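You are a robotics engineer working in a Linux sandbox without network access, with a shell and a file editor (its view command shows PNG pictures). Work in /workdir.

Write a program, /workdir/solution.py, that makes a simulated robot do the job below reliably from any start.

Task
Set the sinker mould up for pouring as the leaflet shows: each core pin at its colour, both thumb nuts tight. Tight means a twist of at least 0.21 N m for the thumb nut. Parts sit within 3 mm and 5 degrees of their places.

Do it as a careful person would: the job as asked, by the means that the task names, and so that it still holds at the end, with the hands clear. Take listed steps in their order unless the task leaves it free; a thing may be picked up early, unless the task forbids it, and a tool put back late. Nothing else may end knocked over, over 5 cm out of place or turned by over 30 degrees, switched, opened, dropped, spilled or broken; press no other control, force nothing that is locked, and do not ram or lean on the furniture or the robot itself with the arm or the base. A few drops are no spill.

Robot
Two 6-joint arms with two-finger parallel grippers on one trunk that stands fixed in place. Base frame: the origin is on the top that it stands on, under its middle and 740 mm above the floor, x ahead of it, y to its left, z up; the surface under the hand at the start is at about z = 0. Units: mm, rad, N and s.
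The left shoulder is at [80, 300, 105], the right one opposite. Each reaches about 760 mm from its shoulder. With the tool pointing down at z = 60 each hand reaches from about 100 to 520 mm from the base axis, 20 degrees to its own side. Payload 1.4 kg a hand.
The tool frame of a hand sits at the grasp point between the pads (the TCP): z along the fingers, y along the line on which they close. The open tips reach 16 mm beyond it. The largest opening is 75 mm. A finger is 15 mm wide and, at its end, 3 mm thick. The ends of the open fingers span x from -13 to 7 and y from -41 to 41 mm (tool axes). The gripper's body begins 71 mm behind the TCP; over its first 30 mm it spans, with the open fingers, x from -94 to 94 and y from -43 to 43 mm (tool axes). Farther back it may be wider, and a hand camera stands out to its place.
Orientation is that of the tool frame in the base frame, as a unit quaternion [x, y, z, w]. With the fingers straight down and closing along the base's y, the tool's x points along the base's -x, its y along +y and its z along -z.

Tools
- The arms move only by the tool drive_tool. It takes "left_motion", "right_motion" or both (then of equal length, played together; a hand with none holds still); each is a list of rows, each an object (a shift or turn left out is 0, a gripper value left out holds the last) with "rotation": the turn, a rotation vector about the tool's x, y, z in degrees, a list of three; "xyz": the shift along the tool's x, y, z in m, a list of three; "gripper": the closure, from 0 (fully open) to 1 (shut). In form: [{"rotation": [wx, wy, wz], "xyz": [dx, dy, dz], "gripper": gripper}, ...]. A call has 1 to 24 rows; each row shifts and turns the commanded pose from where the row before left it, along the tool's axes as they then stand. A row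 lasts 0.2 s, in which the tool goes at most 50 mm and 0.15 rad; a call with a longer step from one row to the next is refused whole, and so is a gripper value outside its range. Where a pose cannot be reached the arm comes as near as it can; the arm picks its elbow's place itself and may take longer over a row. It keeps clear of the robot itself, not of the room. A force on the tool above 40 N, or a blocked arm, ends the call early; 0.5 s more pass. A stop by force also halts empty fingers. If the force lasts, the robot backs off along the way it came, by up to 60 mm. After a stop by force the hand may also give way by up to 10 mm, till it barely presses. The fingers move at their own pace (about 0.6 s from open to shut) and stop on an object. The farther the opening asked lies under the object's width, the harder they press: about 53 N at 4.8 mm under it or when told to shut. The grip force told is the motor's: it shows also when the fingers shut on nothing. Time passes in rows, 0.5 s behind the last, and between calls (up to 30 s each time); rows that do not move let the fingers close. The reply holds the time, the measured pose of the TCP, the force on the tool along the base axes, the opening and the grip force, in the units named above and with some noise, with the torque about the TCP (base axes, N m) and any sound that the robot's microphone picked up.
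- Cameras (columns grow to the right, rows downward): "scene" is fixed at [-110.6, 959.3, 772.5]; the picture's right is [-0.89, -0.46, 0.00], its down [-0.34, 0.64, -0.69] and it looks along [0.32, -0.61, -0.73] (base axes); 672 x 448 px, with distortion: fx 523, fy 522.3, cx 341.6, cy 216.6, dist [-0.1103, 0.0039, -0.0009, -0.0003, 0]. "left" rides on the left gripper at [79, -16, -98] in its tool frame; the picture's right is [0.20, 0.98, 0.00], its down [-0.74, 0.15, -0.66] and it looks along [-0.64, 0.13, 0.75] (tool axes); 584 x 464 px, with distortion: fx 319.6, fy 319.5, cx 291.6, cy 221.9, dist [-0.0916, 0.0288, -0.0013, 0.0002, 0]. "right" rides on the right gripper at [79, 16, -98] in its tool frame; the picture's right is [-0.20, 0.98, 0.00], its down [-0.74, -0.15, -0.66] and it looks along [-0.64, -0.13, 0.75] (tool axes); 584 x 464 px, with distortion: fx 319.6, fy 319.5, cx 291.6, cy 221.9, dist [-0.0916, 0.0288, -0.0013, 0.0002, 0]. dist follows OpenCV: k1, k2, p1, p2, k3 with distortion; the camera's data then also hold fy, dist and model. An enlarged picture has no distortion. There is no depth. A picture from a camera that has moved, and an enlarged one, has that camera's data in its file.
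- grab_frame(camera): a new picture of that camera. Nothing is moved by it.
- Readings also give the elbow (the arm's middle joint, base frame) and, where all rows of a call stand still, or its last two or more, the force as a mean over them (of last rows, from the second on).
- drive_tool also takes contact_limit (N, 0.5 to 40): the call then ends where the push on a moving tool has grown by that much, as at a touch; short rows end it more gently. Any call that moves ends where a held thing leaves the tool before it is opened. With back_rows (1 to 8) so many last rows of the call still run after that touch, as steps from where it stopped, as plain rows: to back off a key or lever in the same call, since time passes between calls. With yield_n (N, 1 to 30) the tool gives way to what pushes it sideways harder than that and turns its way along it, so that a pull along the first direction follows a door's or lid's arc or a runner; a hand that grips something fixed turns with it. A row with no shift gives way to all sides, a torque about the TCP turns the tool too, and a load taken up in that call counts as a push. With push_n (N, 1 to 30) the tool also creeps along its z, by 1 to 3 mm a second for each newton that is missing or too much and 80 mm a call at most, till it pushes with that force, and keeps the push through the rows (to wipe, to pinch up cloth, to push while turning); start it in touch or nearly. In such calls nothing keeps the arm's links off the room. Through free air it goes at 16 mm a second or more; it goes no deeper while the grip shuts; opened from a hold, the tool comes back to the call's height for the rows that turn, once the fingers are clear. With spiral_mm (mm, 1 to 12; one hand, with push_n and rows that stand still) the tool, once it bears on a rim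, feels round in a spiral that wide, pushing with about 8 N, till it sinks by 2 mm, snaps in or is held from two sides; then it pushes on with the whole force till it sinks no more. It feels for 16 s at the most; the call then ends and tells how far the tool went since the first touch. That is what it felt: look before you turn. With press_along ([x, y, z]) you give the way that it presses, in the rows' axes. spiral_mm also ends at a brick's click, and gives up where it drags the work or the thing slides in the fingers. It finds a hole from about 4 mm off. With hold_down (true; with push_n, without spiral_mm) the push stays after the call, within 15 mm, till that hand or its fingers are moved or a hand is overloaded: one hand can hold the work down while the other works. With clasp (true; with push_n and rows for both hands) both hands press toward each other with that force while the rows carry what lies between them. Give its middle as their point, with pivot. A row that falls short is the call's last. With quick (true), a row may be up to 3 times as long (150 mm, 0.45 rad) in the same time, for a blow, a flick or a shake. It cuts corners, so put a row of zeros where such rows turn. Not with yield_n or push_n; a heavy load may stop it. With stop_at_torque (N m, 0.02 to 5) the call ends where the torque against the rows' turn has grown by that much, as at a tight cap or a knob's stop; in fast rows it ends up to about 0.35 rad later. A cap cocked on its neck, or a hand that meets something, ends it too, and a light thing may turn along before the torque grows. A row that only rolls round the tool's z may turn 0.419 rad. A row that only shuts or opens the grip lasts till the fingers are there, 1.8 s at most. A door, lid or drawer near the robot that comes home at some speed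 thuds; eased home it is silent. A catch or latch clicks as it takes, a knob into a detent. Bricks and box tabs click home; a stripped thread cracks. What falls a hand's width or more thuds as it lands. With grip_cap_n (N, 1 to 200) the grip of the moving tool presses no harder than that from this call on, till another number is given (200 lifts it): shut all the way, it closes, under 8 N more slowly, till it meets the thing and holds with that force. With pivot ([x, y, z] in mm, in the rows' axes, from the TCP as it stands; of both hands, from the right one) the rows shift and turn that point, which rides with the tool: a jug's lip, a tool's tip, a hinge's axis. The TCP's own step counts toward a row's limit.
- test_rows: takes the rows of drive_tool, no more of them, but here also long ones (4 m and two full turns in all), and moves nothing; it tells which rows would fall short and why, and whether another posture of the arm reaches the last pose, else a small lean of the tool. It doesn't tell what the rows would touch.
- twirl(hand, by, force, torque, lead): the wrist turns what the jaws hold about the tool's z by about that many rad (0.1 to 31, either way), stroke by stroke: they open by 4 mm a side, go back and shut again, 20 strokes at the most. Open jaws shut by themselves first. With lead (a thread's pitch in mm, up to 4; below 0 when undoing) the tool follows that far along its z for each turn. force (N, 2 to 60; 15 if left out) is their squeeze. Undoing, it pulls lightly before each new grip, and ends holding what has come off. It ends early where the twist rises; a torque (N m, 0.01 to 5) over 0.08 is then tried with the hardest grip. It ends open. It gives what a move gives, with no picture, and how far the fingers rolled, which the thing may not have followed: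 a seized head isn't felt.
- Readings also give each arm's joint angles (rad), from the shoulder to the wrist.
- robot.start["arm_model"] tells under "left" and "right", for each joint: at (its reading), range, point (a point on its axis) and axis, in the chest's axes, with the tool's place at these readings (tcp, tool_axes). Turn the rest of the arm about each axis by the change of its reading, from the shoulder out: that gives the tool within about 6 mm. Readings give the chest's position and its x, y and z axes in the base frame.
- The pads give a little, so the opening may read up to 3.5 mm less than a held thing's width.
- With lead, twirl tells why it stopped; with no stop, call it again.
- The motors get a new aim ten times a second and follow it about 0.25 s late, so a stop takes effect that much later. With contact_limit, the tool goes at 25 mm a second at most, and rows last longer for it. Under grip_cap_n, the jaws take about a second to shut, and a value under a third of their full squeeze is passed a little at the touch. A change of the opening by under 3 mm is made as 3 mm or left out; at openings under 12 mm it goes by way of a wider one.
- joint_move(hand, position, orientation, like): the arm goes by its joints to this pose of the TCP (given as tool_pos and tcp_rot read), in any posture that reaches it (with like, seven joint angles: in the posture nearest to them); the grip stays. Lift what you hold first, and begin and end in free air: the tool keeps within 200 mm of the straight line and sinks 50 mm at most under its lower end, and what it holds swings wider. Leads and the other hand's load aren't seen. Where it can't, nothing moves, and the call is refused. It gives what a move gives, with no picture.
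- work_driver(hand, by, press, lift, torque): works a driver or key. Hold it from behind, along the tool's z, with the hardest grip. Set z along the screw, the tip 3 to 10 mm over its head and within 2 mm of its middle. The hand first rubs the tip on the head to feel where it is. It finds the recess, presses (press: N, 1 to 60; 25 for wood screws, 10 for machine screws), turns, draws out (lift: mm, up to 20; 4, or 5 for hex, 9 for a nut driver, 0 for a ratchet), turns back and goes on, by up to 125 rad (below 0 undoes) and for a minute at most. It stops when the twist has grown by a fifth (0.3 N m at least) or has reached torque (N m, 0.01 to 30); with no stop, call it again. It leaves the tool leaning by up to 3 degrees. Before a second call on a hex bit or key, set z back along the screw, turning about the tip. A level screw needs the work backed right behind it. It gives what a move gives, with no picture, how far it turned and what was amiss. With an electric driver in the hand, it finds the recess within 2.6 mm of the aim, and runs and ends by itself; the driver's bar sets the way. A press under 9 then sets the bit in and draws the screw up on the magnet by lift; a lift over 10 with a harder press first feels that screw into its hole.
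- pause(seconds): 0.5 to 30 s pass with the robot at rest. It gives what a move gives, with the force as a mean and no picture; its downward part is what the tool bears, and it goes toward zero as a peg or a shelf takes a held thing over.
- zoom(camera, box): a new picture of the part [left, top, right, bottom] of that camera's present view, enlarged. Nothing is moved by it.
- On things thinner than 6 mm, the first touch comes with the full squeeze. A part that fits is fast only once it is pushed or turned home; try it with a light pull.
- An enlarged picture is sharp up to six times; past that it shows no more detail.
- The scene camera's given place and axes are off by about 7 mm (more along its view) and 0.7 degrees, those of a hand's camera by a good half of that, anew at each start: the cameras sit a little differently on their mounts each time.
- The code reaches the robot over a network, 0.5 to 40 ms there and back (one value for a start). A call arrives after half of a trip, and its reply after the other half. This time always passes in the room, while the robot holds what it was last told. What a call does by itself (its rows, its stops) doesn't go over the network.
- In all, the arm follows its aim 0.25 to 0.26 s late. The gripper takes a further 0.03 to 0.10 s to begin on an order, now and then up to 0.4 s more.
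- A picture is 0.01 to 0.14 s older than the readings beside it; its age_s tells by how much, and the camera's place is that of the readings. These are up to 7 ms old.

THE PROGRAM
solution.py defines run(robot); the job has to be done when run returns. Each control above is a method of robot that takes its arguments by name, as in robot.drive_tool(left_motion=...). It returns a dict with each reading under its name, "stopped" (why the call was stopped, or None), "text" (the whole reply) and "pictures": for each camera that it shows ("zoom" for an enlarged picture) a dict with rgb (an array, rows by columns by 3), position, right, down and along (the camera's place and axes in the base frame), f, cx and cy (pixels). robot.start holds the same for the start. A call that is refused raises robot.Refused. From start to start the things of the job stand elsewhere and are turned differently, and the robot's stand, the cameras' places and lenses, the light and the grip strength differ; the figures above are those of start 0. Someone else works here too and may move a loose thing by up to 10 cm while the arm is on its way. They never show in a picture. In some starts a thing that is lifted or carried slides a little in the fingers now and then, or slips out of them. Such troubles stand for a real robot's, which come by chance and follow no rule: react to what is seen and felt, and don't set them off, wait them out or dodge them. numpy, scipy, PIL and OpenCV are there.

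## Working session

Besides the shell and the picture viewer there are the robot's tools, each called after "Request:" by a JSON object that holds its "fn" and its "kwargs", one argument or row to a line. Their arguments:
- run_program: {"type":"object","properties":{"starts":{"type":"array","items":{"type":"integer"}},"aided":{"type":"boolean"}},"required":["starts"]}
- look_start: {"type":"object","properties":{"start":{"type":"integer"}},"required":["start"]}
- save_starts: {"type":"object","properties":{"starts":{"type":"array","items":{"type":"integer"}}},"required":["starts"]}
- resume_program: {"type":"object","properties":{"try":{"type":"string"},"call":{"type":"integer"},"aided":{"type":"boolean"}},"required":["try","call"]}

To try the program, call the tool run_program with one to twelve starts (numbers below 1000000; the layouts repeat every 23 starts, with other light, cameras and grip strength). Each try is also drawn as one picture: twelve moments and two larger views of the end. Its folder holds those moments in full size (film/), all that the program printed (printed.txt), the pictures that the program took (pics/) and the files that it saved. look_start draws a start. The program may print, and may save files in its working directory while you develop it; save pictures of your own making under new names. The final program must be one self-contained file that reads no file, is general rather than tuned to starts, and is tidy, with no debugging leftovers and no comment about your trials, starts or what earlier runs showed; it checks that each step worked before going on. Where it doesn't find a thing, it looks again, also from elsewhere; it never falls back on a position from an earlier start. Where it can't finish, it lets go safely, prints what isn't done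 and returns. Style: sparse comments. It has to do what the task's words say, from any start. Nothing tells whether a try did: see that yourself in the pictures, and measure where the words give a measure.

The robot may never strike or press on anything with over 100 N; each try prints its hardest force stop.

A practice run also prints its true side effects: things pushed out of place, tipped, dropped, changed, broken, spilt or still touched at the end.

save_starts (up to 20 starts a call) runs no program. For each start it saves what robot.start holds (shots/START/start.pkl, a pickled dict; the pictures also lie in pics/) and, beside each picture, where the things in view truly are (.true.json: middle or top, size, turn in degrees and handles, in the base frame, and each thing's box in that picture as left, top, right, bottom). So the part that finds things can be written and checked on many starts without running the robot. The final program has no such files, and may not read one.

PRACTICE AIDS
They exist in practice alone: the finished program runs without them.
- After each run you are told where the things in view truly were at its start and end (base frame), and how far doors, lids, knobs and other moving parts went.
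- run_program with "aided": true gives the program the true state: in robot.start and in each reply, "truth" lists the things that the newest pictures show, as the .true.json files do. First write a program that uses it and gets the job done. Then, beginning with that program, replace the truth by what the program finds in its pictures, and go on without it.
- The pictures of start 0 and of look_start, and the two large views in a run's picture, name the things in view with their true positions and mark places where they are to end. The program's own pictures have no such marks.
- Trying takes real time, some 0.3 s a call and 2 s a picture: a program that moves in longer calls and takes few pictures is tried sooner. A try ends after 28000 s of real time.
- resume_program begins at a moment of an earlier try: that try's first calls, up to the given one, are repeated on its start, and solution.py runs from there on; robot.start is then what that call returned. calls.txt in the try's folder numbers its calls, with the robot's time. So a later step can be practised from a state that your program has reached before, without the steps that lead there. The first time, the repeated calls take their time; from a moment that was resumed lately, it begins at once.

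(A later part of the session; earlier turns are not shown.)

```bash
cd /workdir && ls && wc -l src/*
```

```text
build.sh
dev
old
pics
runs
shots
solution.py
src
src_018
src_022
src_024
src_025
src_026
src_028
start0
tmp
   145 src/00_geom.py
   351 src/10_shapes.py
   336 src/20_vision.py
   282 src/30_arms.py
   182 src/40_world.py
   381 src/50_eyes.py
   175 src/60_plan.py
   243 src/70_work.py
   376 src/80_job.py
  2471 total
```

```bash
cd /workdir && grep -nE "=====|DONE|TROUBLE|MISHAP|stroke|wring|placed|LOSE" runs/028_start86/log.txt | tail -70 | cut -c1-220
```

```text
2144:[3637 5132s] wring 0.03
2145:[3646 5151s] stroke True 34 q6 1.80 -1.80 -1.80 off [-2.17 -0.62 -2.51]
2147:[3648 5151s] placed nut 0.52 [-0.18  0.46 -0.11 -0.41  0.07 -0.  ]
2148:[3659 5173s] stroke True 34 q6 1.80 -1.81 -1.80 off [-1.04 -0.6  -2.59]
2150:[3661 5173s] placed nut 0.52 [-0.51  0.68 -1.24 -0.04 -0.17  0.  ]
2151:[3674 5198s] stroke True 34 q6 1.80 -1.81 -1.80 off [-1.65 -0.84 -1.64]
2153:[3676 5198s] placed nut 0.54 [-0.64  0.65 -0.74  0.03 -0.03  0.  ]
2184:[3714 5246s] wring 0.04
2185:[3723 5266s] stroke True 34 q6 1.80 -1.80 -1.80 off [-1.98 -0.42 -1.92]
2187:[3725 5266s] placed nut 0.53 [-0.15  0.5   0.25 -0.18 -0.02  0.  ]
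2188:[3725 5266s] TROUBLE in tighten the nut does not come tight
2189:[3725 5266s] MISHAP free_hands
2192:[3733 5274s] placed nut 0.66 [-0.91  0.46  0.97 -0.18 -0.03 -0.  ]
2195:[3737 5277s] placed nut 0.60 [-0.33  0.36 -0.93 -0.06 -0.08  0.  ]
2228:[3778 5330s] wring 0.03
2229:[3787 5352s] stroke True 34 q6 1.80 -1.80 -1.79 off [-1.11 -0.4  -1.25]
2231:[3789 5352s] placed nut 0.51 [-0.47  0.41 -1.12  0.05 -0.05  0.  ]
2263:[3828 5401s] wring 0.05
2264:[3839 5422s] stroke True 34 q6 1.80 -1.80 -1.79 off [-0.63 -0.06 -1.26]
2266:[3841 5422s] placed nut 0.54 [-0.77  0.71 -0.35 -0.15  0.05  0.  ]
2298:[3880 5471s] wring 0.03
2299:[3889 5490s] stroke True 34 q6 1.80 -1.80 -1.79 off [-0.77  0.12 -1.34]
2301:[3891 5490s] placed nut 0.51 [-0.31  0.49  0.46 -0.25  0.02  0.  ]
2333:[3930 5539s] wring 0.01
2334:[3941 5562s] stroke True 34 q6 1.80 -1.80 -1.79 off [-1.7  -0.11 -3.91]
2336:[3943 5562s] placed nut 0.54 [-0.39  0.37 -0.9  -0.01 -0.08  0.  ]
2337:[3954 5584s] stroke True 34 q6 1.80 -1.79 -1.79 off [-1.08 -1.07 -1.37]
2339:[3956 5584s] placed nut 0.60 [-0.48  0.83  0.37 -0.19 -0.18 -0.  ]
2371:[3995 5634s] wring 0.03
2372:[4004 5654s] stroke True 34 q6 1.80 -1.79 -1.79 off [-0.61 -0.36 -1.96]
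2374:[4006 5654s] placed nut 0.55 [-0.74  0.99  0.76 -0.39 -0.11 -0.  ]
2406:[4045 5702s] wring 0.02
2407:[4056 5724s] stroke True 34 q6 1.80 -1.80 -1.79 off [-2.17  0.2  -2.64]
2409:[4058 5724s] placed nut 0.52 [-0.12  0.57  0.04 -0.35 -0.05 -0.  ]
2410:[4069 5746s] stroke True 34 q6 1.80 -1.80 -1.79 off [-1.03 -0.82 -1.44]
2412:[4071 5746s] placed nut 0.55 [-0.18  0.51 -0.38 -0.11 -0.12 -0.  ]
2413:[4082 5768s] stroke True 34 q6 1.80 -1.80 -1.79 off [-1.05 -1.   -1.37]
2415:[4084 5768s] placed nut 0.58 [-0.2   0.99  0.48 -0.11 -0.18 -0.  ]
2447:[4123 5817s] wring 0.03
2448:[4134 5839s] stroke True 34 q6 1.80 -1.81 -1.79 off [-1.38  0.07 -1.36]
2450:[4136 5839s] placed nut 0.54 [ 0.02  0.67  0.03 -0.17 -0.07  0.  ]
2451:[4147 5861s] stroke True 34 q6 1.80 -1.80 -1.79 off [-1.35 -0.78 -1.12]
2453:[4149 5861s] placed nut 0.51 [-0.17  0.24 -0.79 -0.06 -0.24  0.  ]
2454:[4160 5884s] stroke True 34 q6 1.80 -1.80 -1.79 off [-0.19 -0.87 -1.34]
2456:[4162 5884s] placed nut 0.54 [ 0.24  0.7  -0.11 -0.25 -0.12  0.  ]
2488:[4201 5934s] wring 0.02
2489:[4212 5955s] stroke True 34 q6 1.80 -1.81 -1.79 off [-0.93 -0.57 -1.32]
2491:[4214 5955s] placed nut 0.55 [-0.2   0.94  0.46 -0.15 -0.12 -0.  ]
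2523:[4253 6004s] wring 0.03
2524:[4262 6024s] stroke True 34 q6 1.80 -1.80 -1.79 off [-0.77  0.29 -1.63]
2526:[4264 6024s] placed nut 0.50 [-0.45  0.7   0.27 -0.29 -0.2  -0.  ]
2558:[4303 6074s] wring 0.04
2559:[4314 6095s] stroke True 34 q6 1.80 -1.79 -1.79 off [-0.98 -0.36 -0.96]
2561:[4316 6095s] placed nut 0.52 [-0.22  0.56  0.23 -0.33 -0.09 -0.  ]
2593:[4355 6144s] wring 0.03
2594:[4364 6164s] stroke True 34 q6 1.80 -1.80 -1.79 off [-0.41 -0.49 -0.92]
2596:[4366 6164s] placed nut 0.55 [ 0.41  0.44 -0.54 -0.19 -0.24  0.  ]
2597:[4377 6187s] stroke True 34 q6 1.80 -1.80 -1.79 off [-0.81 -0.07 -3.09]
2599:[4379 6187s] placed nut 0.56 [-0.16  0.76  0.27 -0.35 -0.14  0.  ]
2631:[4418 6236s] wring 0.02
2632:[4429 6258s] stroke True 34 q6 1.80 -1.80 -1.79 off [-1.1  -0.69 -1.92]
2634:[4431 6258s] placed nut 0.53 [-0.83  0.75 -0.69 -0.09 -0.23  0.  ]
2635:[4442 6282s] stroke True 34 q6 1.80 -1.79 -1.79 off [-1.28 -1.08 -1.52]
2637:[4444 6282s] placed nut 0.52 [-0.44  0.5  -0.61 -0.12 -0.04 -0.  ]
2670:[4485 6334s] wring 0.03
2671:[4496 6358s] stroke True 34 q6 1.80 -1.79 -1.79 off [-0.98 -1.   -1.41]
2673:[4498 6358s] placed nut 0.58 [-0.32  0.66  0.09 -0.08 -0.14  0.  ]
2674:[4498 6358s] TROUBLE in tighten the nut does not come tight
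2675:[4498 6358s] MISHAP free_hands
2677:[4503 6364s] MISHAP free_hands
```

```bash
cd /workdir && cat src/80_job.py
```

```text
# ---------------------------------------------------------------- the job

# Steps along and across the camera's view, which is least sure of depth.
TAPS = sorted(1.2 * np.array(list(product(range(3, -4, -1), (-1, 0, 1), [0]))), key=lambda p: norm(p * (1, 1.8, 1)))
SHAFT = np.array([(0, 0, 22), (0, 0, 70)])
NUT = KINDS['nut'].grasp
TIGHT, FIRM = 0.45, 0.34  # N m as read, of which the joints' friction takes up to 0.1


def in_groove(T, place, within=(1.3, 2.3, 3.5)):
    """Whether a pin at T, in the mould's frame, lies in its place."""
    off = apply(T, SHAFT) - apply(place, SHAFT)
    return np.all(abs(off) < within)


def excess(T, slot):
    """How far a part at T, in the mould's frame, stands over its place."""
    return Thing(slot.name, T).span[:, 2].max() - slot.span[:, 2].max()


def seated(T, slot):
    if slot.name in COLOURS:
        return in_groove(T, slot.T)
    return excess(T, slot) < {'dowel': 1.4, 'top': 1.8, 'spacer': 3, 'nut': 2.2}[slot.name]


def nearest(arm, arc):
    return np.argmin([abs(q[5] - arm.q[5]) for q in arc])


def leaflet(colours):
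    """The places of each step's parts, in the mould's frame."""
    return {'dowels': [Thing('dowel', shift(*hole, 27)) for hole in HOLES],
            'core pins': [Thing(colour, lying((0, 1, 0), (x, -45, PARTING))) for colour, x in zip(colours, GROOVES)],
            'top half': [Thing('top', shift(0, 0, 34))],
            'spacers': [Thing('spacer', shift(*stud, 47)) for stud in STUDS],
            'thumb nuts': [Thing('nut', shift(*stud, 59.5)) for stud in STUDS]}


class Job(Carrier):
    def __init__(self, robot):
        super().__init__(robot)
        self.steps = leaflet(COLOURS)

    def survey(self):
        for arm in self.arms:
            self.rest(arm)
        self.find_mould()
        self.calibrate(min(self.arms, key=lambda arm: norm(arm.foot[:3, 3] - apply(self.mould.T, (-60, 0, 0)))))
        self.search(self.work_area(), PARTS + BOARDS, 6)
        self.world.surveyed = True
        self.steps = leaflet(self.read_marks())

    def read_marks(self):
        """The colours of the marks, in the order of the grooves."""
        spots = [apply(self.mould.T, frame(x - 6, x + 6, -71, -68, 8.4, 2)[:, :3]) for x in GROOVES]
        arm, votes = self.ready[0], np.zeros((3, 3))
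        for _ in range(6):
            view = self.hide_things(self.eyes.close(arm.name, np.vstack(spots), 40), self.world.named(*COLOURS))
            for i, points in enumerate(spots):
                if view.sees(points).mean() > 0.4:
                    votes[i] += [has_tint(view.shade(points), colour) for colour in COLOURS]
            *_, second, best = sorted((votes[range(3), order].sum(), order) for order in permutations(range(3)))
            if best[0] > second[0] and (votes[range(3), best[1]] > 0).sum() > 1:
                return [COLOURS[i] for i in best[1]]
            self.rest(self.other(arm))
            self.go_to_best(arm, lambda finder: finder.sees(np.vstack(spots)).all()
                            * unit(finder.eye - spots[1][0]) @ self.mould.T[:3, :3] @ (0, -0.4, 1))
        raise Trouble('the colour marks cannot be read')

    def mould_here(self, arm):
        """The mould's pose by this arm's readings in its present posture."""
        if arm.load:
            arm.load.T = arm.tool() @ arm.hold
        view = self.eyes.wide(arm.name)
        seen = self.see_mould(view, 0.3)
        if seen and seen.score > 0.7 and not arm.load and not self.shut:
            self.sight(view, seen)
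            return arm.camera() @ inv(view.T) @ seen.T
        return seen.T if seen else self.mould.T

    def line_up(self, arm, place, height):
        """Brings the load to that height over its place; gives the tool's pose at the place."""
        self.see_load(arm)
        for turn in range(3):
            tool = self.mould_here(arm) @ place @ inv(arm.hold)
            miss = apply(arm.tool(), toe(arm)) - apply(tool, toe(arm)) - height * UP
            if turn and norm(miss * (1, 1, 0.3)) < 0.6:
                break
            arm.settle(shift(0, 0, height) @ tool, toe(arm), 0.6)
        return tool

    def pass_catch(self, arm, tool, height):
        """Lowers the load past that height; taps round the place where it catches."""
        for i, tap in enumerate(TAPS):
            aside = shift(*rz(heading(arm.camera()[:3, 2])) @ tap)
            goal = shift(0, 0, height - 5.5) @ aside @ tool
            if i:
                arm.glide(shift(0, 0, 9) @ goal, toe(arm), 0.1)
                arm.settle(shift(0, 0, 9) @ goal, toe(arm), 0.6)
            miss = arm.glide(goal, toe(arm), 0.08)[2]
            if arm.load.name == 'dowel':
                passed = arm.press(goal, toe(arm), 9 + i / 3)[2] < miss - 0.5
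            else:
                passed = miss < 2
            if passed:
                return aside @ tool
        raise Trouble(f'the {arm.load.name} does not go in')

    def press_in(self, arm, slot, tool):
        """Presses a dowel into its hole, and sees that it has not just slid in the fingers."""
        if arm.press(tool, toe(arm), 15)[2] > 0.5:
            arm.press(tool, toe(arm), 21)
        arm.relax()
        T = self.see_placed(arm, arm.load, slot)
        arm.hold = inv(arm.tool()) @ arm.load.T
        if excess(T, slot) > 6:
            raise Trouble('the dowel does not go in')

    def bed_pin(self, arm, place):
        for _ in range(5):
            arm.glide(self.line_up(arm, place, 4.5), toe(arm), 0.05, 0.015, press=1.5)
            self.see_load(arm)
            if in_groove(inv(self.mould_here(arm)) @ arm.load.T, place, (0.8, 1.4, 3.2)):
                return

    def insert(self, arm, slot, place):
        name, catches = slot.name, slot.kind.catches
        if name in COLOURS:
            self.bed_pin(arm, place)
            return
        tool = self.line_up(arm, place, catches[0] + 3)
        for height in catches:
            tool = self.pass_catch(arm, tool, height)
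        if name == 'nut':
            self.start_thread(arm, tool @ arm.hold)
        elif name == 'dowel':
            self.press_in(arm, slot, tool)
        elif not any(arm.press(tool, toe(arm), force)[2] < 4.5 for force in (5, 9)):
            raise Trouble(f'the {name} does not go down')

    def arc(self, arm, T, hold, least=4):
        """The longest run of postures that turn a nut at T clockwise."""
        room = self.room(arm, [t for t in self.world.named('nut', 'spacer') if norm(t.at - T[:3, 3]) < 40], 1)
        runs = [[]]
        for spin in np.arange(0, -11, -0.12):
            q = arm.joints(T @ pose(rz(spin)) @ inv(hold))
            if q is not None and abs(q[5]) < 1.9 and room.at(q, 48) > 10:
                runs[-1].append(q)
            else:
                runs.append([])
        arc = max(runs, key=len)
        if len(arc) < least:
            raise Trouble('there is no room to turn the nut')
        return arc

    def turner(self, arm, slot):
        """Brings the other arm to a nut if this one has too short a stroke there; gives the arm."""
        def stroke(arm):
            return len(self.arc(arm, self.mould.T @ slot.T, NUT.hold, 0))

        if stroke(arm) < 18:
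            self.rest(arm)
            arm = max(self.arms, key=stroke)
            self.calibrate(arm)
            self.look_over(arm, [slot])
        return arm

    def turn_to(self, arm, arc, index, pace):
        here = nearest(arm, arc)
        arm.follow([arc[i] for i in np.linspace(here, index, abs(here - index) + 1).round().astype(int)], pace)

    def start_thread(self, arm, T):
        arc = self.arc(arm, shift(0, 0, 7) @ T, arm.hold)
        arm.grip(0, grip_cap_n=12)
        arm.follow(arc[nearest(arm, arc):], 0.6, press=3)

    def set_in(self, arm, slot):
        """Inserts the load and lets it go. What has caught or fallen there is left for a look."""
        try:
            goal = self.hover(arm, self.mould.T @ slot.T, slot.kind.catches[0] + 12)
            with self.attempt(goal @ inv(arm.hold)):
                self.insert(arm, slot, inv(self.mould.T) @ goal)
        except Trouble:
            arm.regain()
            off = between(self.mould.T @ slot.T, arm.tool() @ arm.hold)
            depth = slot.kind.catches[0] - off[2]
            caught = depth > {'dowel': 10, 'nut': 4}.get(slot.name, np.inf)
            if norm(off[:2]) > 10 or depth < -8 or holding(arm) and not caught:
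                raise
        self.let_go(arm, 9)

    def see_placed(self, arm, thing, slot):
        """Looks at a part that should be at its place; gives its pose in the mould's frame."""
        mould = self.mould_here(arm)
        if slot.name in COLOURS:
            expected, doubt, turns = mould @ slot.T, spread(3, 0.6, 0.02, 0.05), (-0.06, -0.03, 0, 0.03, 0.06)
        else:
            expected, doubt, turns = mould @ shift(0, 0, 2) @ slot.T, spread(0.4, 5, 0.005, 0.005), (0,)
        view = self.view_of(arm.name, Thing(slot.name, expected), 14)
        seen = locate(view, slot.name, expected, doubt, 7, turns, dowel_head if slot.name == 'dowel' else None)
        T = inv(mould) @ seen.T
        least = 0.62 if slot.name == 'dowel' and not arm.load else 0.45
        if seen.score < least or norm((T[:3, 3] - slot.at)[:2]) > 2.5 or excess(T, slot) < -2.5:
            raise Trouble(f'the {slot.name} is not at its place')
        thing.T = seen.T
        return T

    def look_over(self, arm, slots):
        """Goes to another posture from which the hand sees these places well."""
        points = apply(self.mould.T, np.vstack([slot.span for slot in slots]))
        self.go_to_best(arm, lambda finder: finder.sees(points).all() * finder.scale(points).min()
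                        * finder.sees(apply(self.mould.T, MOULD_SPAN)).mean())

    def push_home(self, arm, thing, force):
        """Presses on a dowel's head with the shut fingertips."""
        end = (1, 0, TIP)
        head = shift(*apply(thing.T, (0, 0, 14)))
        _, tool = best_tool(self.room(arm, [thing], 1), 'dowel', head, Grasp(0, end, play=0))
        if tool is None:
            raise Trouble('there is no way to press on the dowel')
        self.go(arm, above(arm, tool, 30), 0, 1)
        arm.settle(shift(0, 0, 4) @ tool, end, 0.7)
        arm.glide(shift(0, 0, -2) @ tool, end, 0.05, 0.01)
        arm.press(shift(0, 0, -2) @ tool, end, force)
        self.rise(arm, 35)
        arm.grip(thing.kind.grasp.opening)

    def stroke(self, arm, arc):
        """Turns a nut along the arc with a grip that can slip; tells whether it ran freely."""
        self.turn_to(arm, arc, 0, 0.9)
        arm.grip(0, grip_cap_n=16)
        ran = False
        with suppress(Trouble):
            arm.follow(arc, 0.7, press=1.5, stop_at_torque=0.12)
            arm.relax()
            ran = True
        arm.grip(NUT.opening)
        if arm.drift > 300:
            arm.regain()
        return ran

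    def wring(self, arm, arc):
        """Twists a nut with the full grip; gives the twist that it has borne."""
        index = max(0, len(arc) // 2 - 3)
        self.turn_to(arm, arc, index, 0.9)
        arm.settle(arm.tool(arc[index]), NUT.pinch, 1.)
        arm.grip(0, grip_cap_n=10)
        arm.grip(0, grip_cap_n=200)
        arm.relax()
        start, turn, twists = arm.tool(), 0., [0.] * 4
        while np.mean(twists[-4:]) < TIGHT and len(twists) < 60:
            turn += np.clip(TIGHT + 0.07 - arm.twist, -0.1, 0.25) / 10
            got = arm.wring(start, turn)
            twists.append(arm.twist)
            if got > min(0.7, abs(arc[-1][5] - arc[index][5]) - 0.1):
                break
        arm.relax()
        arm.grip(NUT.opening)
        return np.mean(twists[-4:])

    def tighten(self, arm, thing, slot):
        """Runs a nut down its stud stroke by stroke, and twists it tight."""
        arc = self.arc(arm, shift(*thing.at[:2], slot.at[2]), NUT.hold)
        self.go(arm, above(arm, arm.tool(arc[nearest(arm, arc)]), 35), NUT.opening, 1)
        heights = [excess(self.see_placed(arm, thing, slot), slot)]
        arc = self.arc(arm, shift(*thing.at[:2], slot.at[2]), NUT.hold)
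        arm.glide(arm.tool(arc[nearest(arm, arc)]), NUT.pinch)
        low, twists = heights[0] < 1.2, [0.]
        for _ in range(200 // len(arc) * 4):
            if low:
                twists.append(self.wring(arm, arc))
                if twists[-1] >= TIGHT or min(twists[-2:]) >= FIRM:
                    self.rise(arm, 45)
                    return
            ran = self.stroke(arm, arc)
            heights.append(excess(self.see_placed(arm, thing, slot), slot))
            low = heights[-1] < 2.2 and (not ran or heights[-2] - heights[-1] < 0.25)
        raise Trouble('the nut does not come tight')

    def finish(self, arm, thing, slot):
        """Sees that a part sits in its place; sends a dowel or a nut home."""
        there = False
        for force in (28, 34, 38, 44, 44):
            try:
                T, there = self.see_placed(arm, thing, slot), True
                if slot.name == 'nut':
                    self.tighten(arm, thing, slot)
                elif slot.name == 'dowel' and not seated(T, slot):
                    self.push_home(arm, thing, force)
                else:
                    return seated(T, slot)
                if seated(self.see_placed(arm, thing, slot), slot):
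                    return True
            except Trouble:
                self.free_hands()
            self.look_over(arm, [slot])
        if there:
            raise Impasse(f'a {slot.name} does not go home')
        self.lose(thing)
        raise Trouble(f'the {slot.name} is not at its place')

    def check_pins(self):
        """Sees that no core pin has been pushed out of its groove."""
        def stays(slot):
            with suppress(Trouble):
                return in_groove(self.see_placed(arm, copy(slot), slot), slot.T, (1.5, 2.6, 4))

        arm, slots = self.ready[0], self.steps['core pins']
        self.rest(self.other(arm))
        for _ in range(3):
            self.look_over(arm, slots)
            slots = [slot for slot in slots if not stays(slot)]
            if not slots:
                return
        for slot in slots:
            for thing in (slot, *self.world.named(slot.name)):
                thing.placed = False
        raise Trouble('a core pin has left its groove')

    def confirm(self, arm, thing, slot):
        if slot.name == 'nut':
            arm = self.turner(arm, slot)
        if not self.finish(arm, thing, slot):
            raise Trouble(f'the {slot.name} does not sit right')
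        thing.T, thing.placed, slot.placed = self.mould.T @ slot.T, True, True
        self.world.thin_out(slot.name)

    def uncover(self):
        """Takes off a top half that lies on the mould but not in its place."""
        if not self.world.named('top'):
            self.look_for('top')
        for top in self.world.loose('top'):
            if top.at[2] > 13 and norm(top.at - self.mould.at) < 130:
                self.put_aside(self.fetch([Thing('top', inv(self.mould.T) @ top.T)])[0])

    def install(self, slots):
        """Puts a part in one of these places."""
        self.uncover()
        if slots[0].name == 'top':
            self.check_pins()
        arm, slot = self.fetch(slots)
        thing = arm.load
        self.set_in(arm, slot)
        self.confirm(arm, thing, slot)

    def undone(self):
        return [step for step, slots in self.steps.items() if not all(slot.placed for slot in slots)]

    def assemble(self):
        mishaps = []
        while undone := self.undone():
            try:
                self.install([slot for slot in self.steps[undone[0]] if not slot.placed])
            except Trouble as trouble:
                mishaps.append((undone[0], str(trouble)))
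                if mishaps.count(mishaps[-1]) > 5 or len(mishaps) > 30:
                    raise
                self.free_hands()
                if any(arm.load for arm in self.arms):
                    raise

    def work(self):
        try:
            self.survey()
            self.assemble()
            print('The mould is set up.')
        except (Trouble, Impasse) as reason:
            print(f'Not done: {", ".join(self.undone())} ({reason}).')
            self.free_hands()
        for arm in self.arms:
            self.rest(arm)


def run(robot):
    Job(robot).work()
```

```bash
cd /workdir && grep -nE "=====|DONE|TROUBLE|MISHAP|stroke|wring|placed|LOSE" runs/028_start86/log.txt | head -110 | cut -c1-160
```

```text
68:[106 131s] ===== ['dowel', 'dowel']
87:[141 178s] placed dowel 0.83 [-0.2  -0.24  0.29 -0.01 -0.05  0.  ]
89:[147 182s] placed dowel 0.93 [-0.36 -0.19  0.06  0.01  0.05  0.  ]
90:[147 182s] DONE
91:[147 182s] ===== ['dowel']
113:[188 240s] placed dowel 0.36 [-0.09  0.03  0.18 -0.02 -0.01  0.  ]
114:[188 240s] TROUBLE in insert the dowel is not at its place
116:[196 247s] placed dowel 0.95 [-0.01  0.16  0.23 -0.03 -0.08 -0.  ]
117:[196 247s] DONE
118:[196 247s] ===== ['red', 'yellow', 'blue']
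136:[231 289s] placed blue 0.80 [-0.01 -0.28 -0.23  0.76  0.    0.15]
137:[231 289s] DONE
138:[231 289s] ===== ['red', 'yellow']
161:[277 352s] placed red 0.82 [-0.14 -0.28 -0.21  0.96 -0.   -0.04]
162:[277 352s] DONE
163:[277 352s] ===== ['yellow']
195:[348 452s] placed yellow 0.80 [-0.33  0.42 -0.18  0.72 -0.   -0.2 ]
196:[348 452s] DONE
197:[348 452s] ===== ['top']
200:[353 457s] placed red 0.75 [-0.55 -0.35 -0.85  0.8  -0.   -0.22]
202:[355 457s] placed yellow 0.76 [-0.46  0.48 -0.47  0.97 -0.   -0.33]
204:[357 457s] placed blue 0.81 [-0.49 -0.39 -1.02  0.4   0.    0.06]
225:[401 526s] placed top 0.74 [-0.17 -0.81 -0.22 -0.42 -0.01 -0.07]
226:[401 526s] DONE
227:[401 526s] ===== ['spacer', 'spacer']
245:[439 579s] placed spacer 0.74 [ 0.17  0.89  1.08 -0.01  0.01 -0.  ]
246:[439 579s] DONE
247:[439 579s] ===== ['spacer']
270:[486 644s] placed spacer 0.78 [-0.5   0.08  1.45 -0.07  0.13 -0.  ]
271:[486 644s] DONE
272:[486 644s] ===== ['nut', 'nut']
282:[501 666s] TROUBLE in install stopped in row 9 (left hand): the held thing left the tool; the commanded pose is now the measured one
283:[501 666s] MISHAP free_hands
284:[506 672s] LOSE nut[163.9 143.1  98.8] z[-0.01  0.02  1.  ] s0.79
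310:[552 699s] ===== ['nut', 'nut']
332:[599 779s] placed nut 0.75 [ 0.33  0.78  7.55  0.   -0.09 -0.  ]
335:[604 782s] placed nut 0.77 [ 0.11  0.78  7.87 -0.03  0.11  0.  ]
337:[617 814s] stroke True 35 q6 1.86 -1.82 -1.82 off [-0.52 -0.95 -2.66]
339:[619 814s] placed nut 0.78 [ 0.15  0.73  6.57  0.05 -0.05 -0.  ]
340:[630 838s] stroke True 35 q6 1.86 -1.81 -1.82 off [-0.9  -1.44 -3.16]
342:[632 838s] placed nut 0.78 [-0.07  0.82  6.51 -0.11  0.13  0.  ]
343:[643 861s] stroke True 35 q6 1.86 -1.81 -1.82 off [-1.03 -1.83 -3.64]
345:[645 861s] placed nut 0.78 [ 0.09  0.76  5.2  -0.2   0.13 -0.  ]
346:[658 889s] stroke True 35 q6 1.86 -1.81 -1.82 off [-0.78 -0.69 -4.23]
348:[660 889s] placed nut 0.78 [ 0.21  0.78  4.14 -0.09 -0.03  0.  ]
349:[671 914s] stroke True 35 q6 1.86 -1.82 -1.82 off [-0.47 -0.94 -2.24]
351:[673 914s] placed nut 0.81 [ 0.19  0.7   3.54 -0.28  0.08  0.  ]
352:[684 941s] stroke True 35 q6 1.86 -1.82 -1.82 off [-0.88 -1.54 -2.87]
354:[686 941s] placed nut 0.81 [0.13 0.75 3.   0.01 0.08 0.  ]
355:[697 964s] stroke True 35 q6 1.86 -1.82 -1.82 off [-0.76 -1.86 -3.11]
357:[699 964s] placed nut 0.82 [ 0.22  0.79  1.87 -0.08 -0.05  0.  ]
358:[712 990s] stroke True 35 q6 1.86 -1.83 -1.82 off [-2.74 -2.06 -5.41]
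360:[714 990s] placed nut 0.75 [ 0.05  0.78  1.39 -0.01  0.03 -0.  ]
362:[726 1012s] stroke False 35 q6 1.86 -0.78 -1.82 off [ 0.67 -1.54 -1.48]
364:[728 1012s] placed nut 0.74 [-0.06  0.32  1.13 -0.13  0.09 -0.  ]
396:[767 1060s] wring 0.46
398:[771 1062s] placed nut 0.74 [ 0.11  0.11  1.12 -0.07 -0.16  0.  ]
399:[771 1062s] DONE
400:[771 1062s] ===== ['nut']
441:[871 1176s] placed nut 0.63 [-0.38  0.69 -0.07  0.06 -0.15 -0.  ]
444:[875 1178s] placed nut 0.61 [-0.6   0.82  0.45 -0.27 -0.14  0.  ]
477:[916 1231s] wring 0.04
478:[927 1254s] stroke True 34 q6 1.80 -1.79 -1.80 off [-1.24 -0.12 -1.58]
480:[929 1254s] placed nut 0.57 [-0.01  0.61  0.06 -0.46 -0.07 -0.  ]
481:[940 1276s] stroke True 34 q6 1.80 -1.80 -1.80 off [-1.21 -0.85 -1.75]
483:[942 1276s] placed nut 0.61 [-0.23  0.77  0.28 -0.13 -0.04  0.  ]
515:[981 1324s] wring 0.04
516:[990 1344s] stroke True 34 q6 1.80 -1.81 -1.80 off [-0.7  -0.28 -2.05]
518:[992 1344s] placed nut 0.57 [-0.36  0.98  0.63 -0.41 -0.16 -0.  ]
551:[1034 1400s] wring 0.04
552:[1045 1422s] stroke True 34 q6 1.80 -1.80 -1.80 off [-1.13 -0.6  -1.51]
554:[1047 1422s] placed nut 0.56 [-0.83  0.8  -0.02 -0.22 -0.08  0.  ]
555:[1058 1446s] stroke True 34 q6 1.80 -1.80 -1.80 off [-0.42 -0.06 -1.26]
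557:[1060 1446s] placed nut 0.57 [-0.13  0.65  0.14 -0.37 -0.04  0.  ]
589:[1099 1495s] wring 0.04
590:[1108 1516s] stroke True 34 q6 1.80 -1.79 -1.80 off [-1.46 -0.72 -1.44]
592:[1110 1516s] placed nut 0.51 [-0.15  0.25 -0.59 -0.07  0.09 -0.  ]
593:[1123 1541s] stroke True 34 q6 1.80 -1.79 -1.80 off [-1.36 -0.48 -1.41]
595:[1125 1541s] placed nut 0.54 [-0.54  0.71 -1.75 -0.11 -0.08 -0.  ]
596:[1136 1564s] stroke True 34 q6 1.80 -1.79 -1.80 off [-1.45 -0.86 -1.39]
598:[1138 1564s] placed nut 0.58 [-0.81  0.76  0.3  -0.25 -0.06 -0.  ]
630:[1177 1613s] wring 0.03
631:[1186 1632s] stroke True 34 q6 1.80 -1.79 -1.80 off [-1.7  -0.16 -2.32]
633:[1188 1632s] placed nut 0.50 [-0.09  0.28 -0.38 -0.08  0.03 -0.  ]
634:[1201 1657s] stroke True 34 q6 1.80 -1.80 -1.80 off [-1.03 -0.94 -1.66]
636:[1203 1657s] placed nut 0.56 [ 0.02  0.86  0.15 -0.24 -0.19  0.  ]
668:[1242 1706s] wring 0.05
669:[1251 1726s] stroke True 34 q6 1.80 -1.79 -1.80 off [-1.48 -1.15 -2.28]
671:[1253 1726s] placed nut 0.56 [-0.21  0.33 -0.53 -0.   -0.19  0.  ]
672:[1264 1748s] stroke True 34 q6 1.80 -1.80 -1.80 off [-1.12 -0.58 -1.51]
674:[1266 1748s] placed nut 0.52 [-1.03  0.83 -0.42 -0.13 -0.28 -0.  ]
707:[1307 1800s] wring 0.02
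708:[1318 1822s] stroke True 34 q6 1.80 -1.80 -1.80 off [-1.12 -0.98 -0.83]
710:[1320 1822s] placed nut 0.58 [ 0.02  0.44 -0.4  -0.16 -0.12  0.  ]
742:[1359 1872s] wring 0.03
743:[1368 1891s] stroke True 34 q6 1.80 -1.80 -1.80 off [-1.91 -0.33 -1.92]
745:[1370 1891s] placed nut 0.50 [-0.14  0.5  -0.33 -0.24 -0.06 -0.  ]
777:[1409 1940s] wring 0.01
778:[1420 1963s] stroke True 34 q6 1.80 -1.80 -1.80 off [-0.92 -0.09 -1.33]
780:[1422 1963s] placed nut 0.52 [-0.26  0.41 -1.13  0.05 -0.13 -0.  ]
781:[1433 1986s] stroke True 34 q6 1.80 -1.80 -1.80 off [-0.51 -0.64 -2.47]
783:[1435 1986s] placed nut 0.54 [-0.12  0.75  0.23 -0.21 -0.2  -0.  ]
815:[1474 2035s] wring 0.03
816:[1483 2054s] stroke True 34 q6 1.80 -1.80 -1.80 off [-1.14 -0.12 -2.6 ]
818:[1485 2054s] placed nut 0.54 [-0.83  0.83  0.07 -0.1  -0.04  0.  ]
850:[1524 2103s] wring 0.02
851:[1535 2125s] stroke True 34 q6 1.80 -1.81 -1.80 off [-1.62  0.66 -2.04]
853:[1537 2125s] placed nut 0.48 [-0.45  0.75 -1.64  0.11 -0.26  0.  ]
854:[1548 2150s] stroke True 34 q6 1.80 -1.80 -1.80 off [-1.13 -1.15 -0.57]
856:[1550 2150s] placed nut 0.59 [ 0.05  0.75 -0.21 -0.08 -0.04 -0.  ]
```

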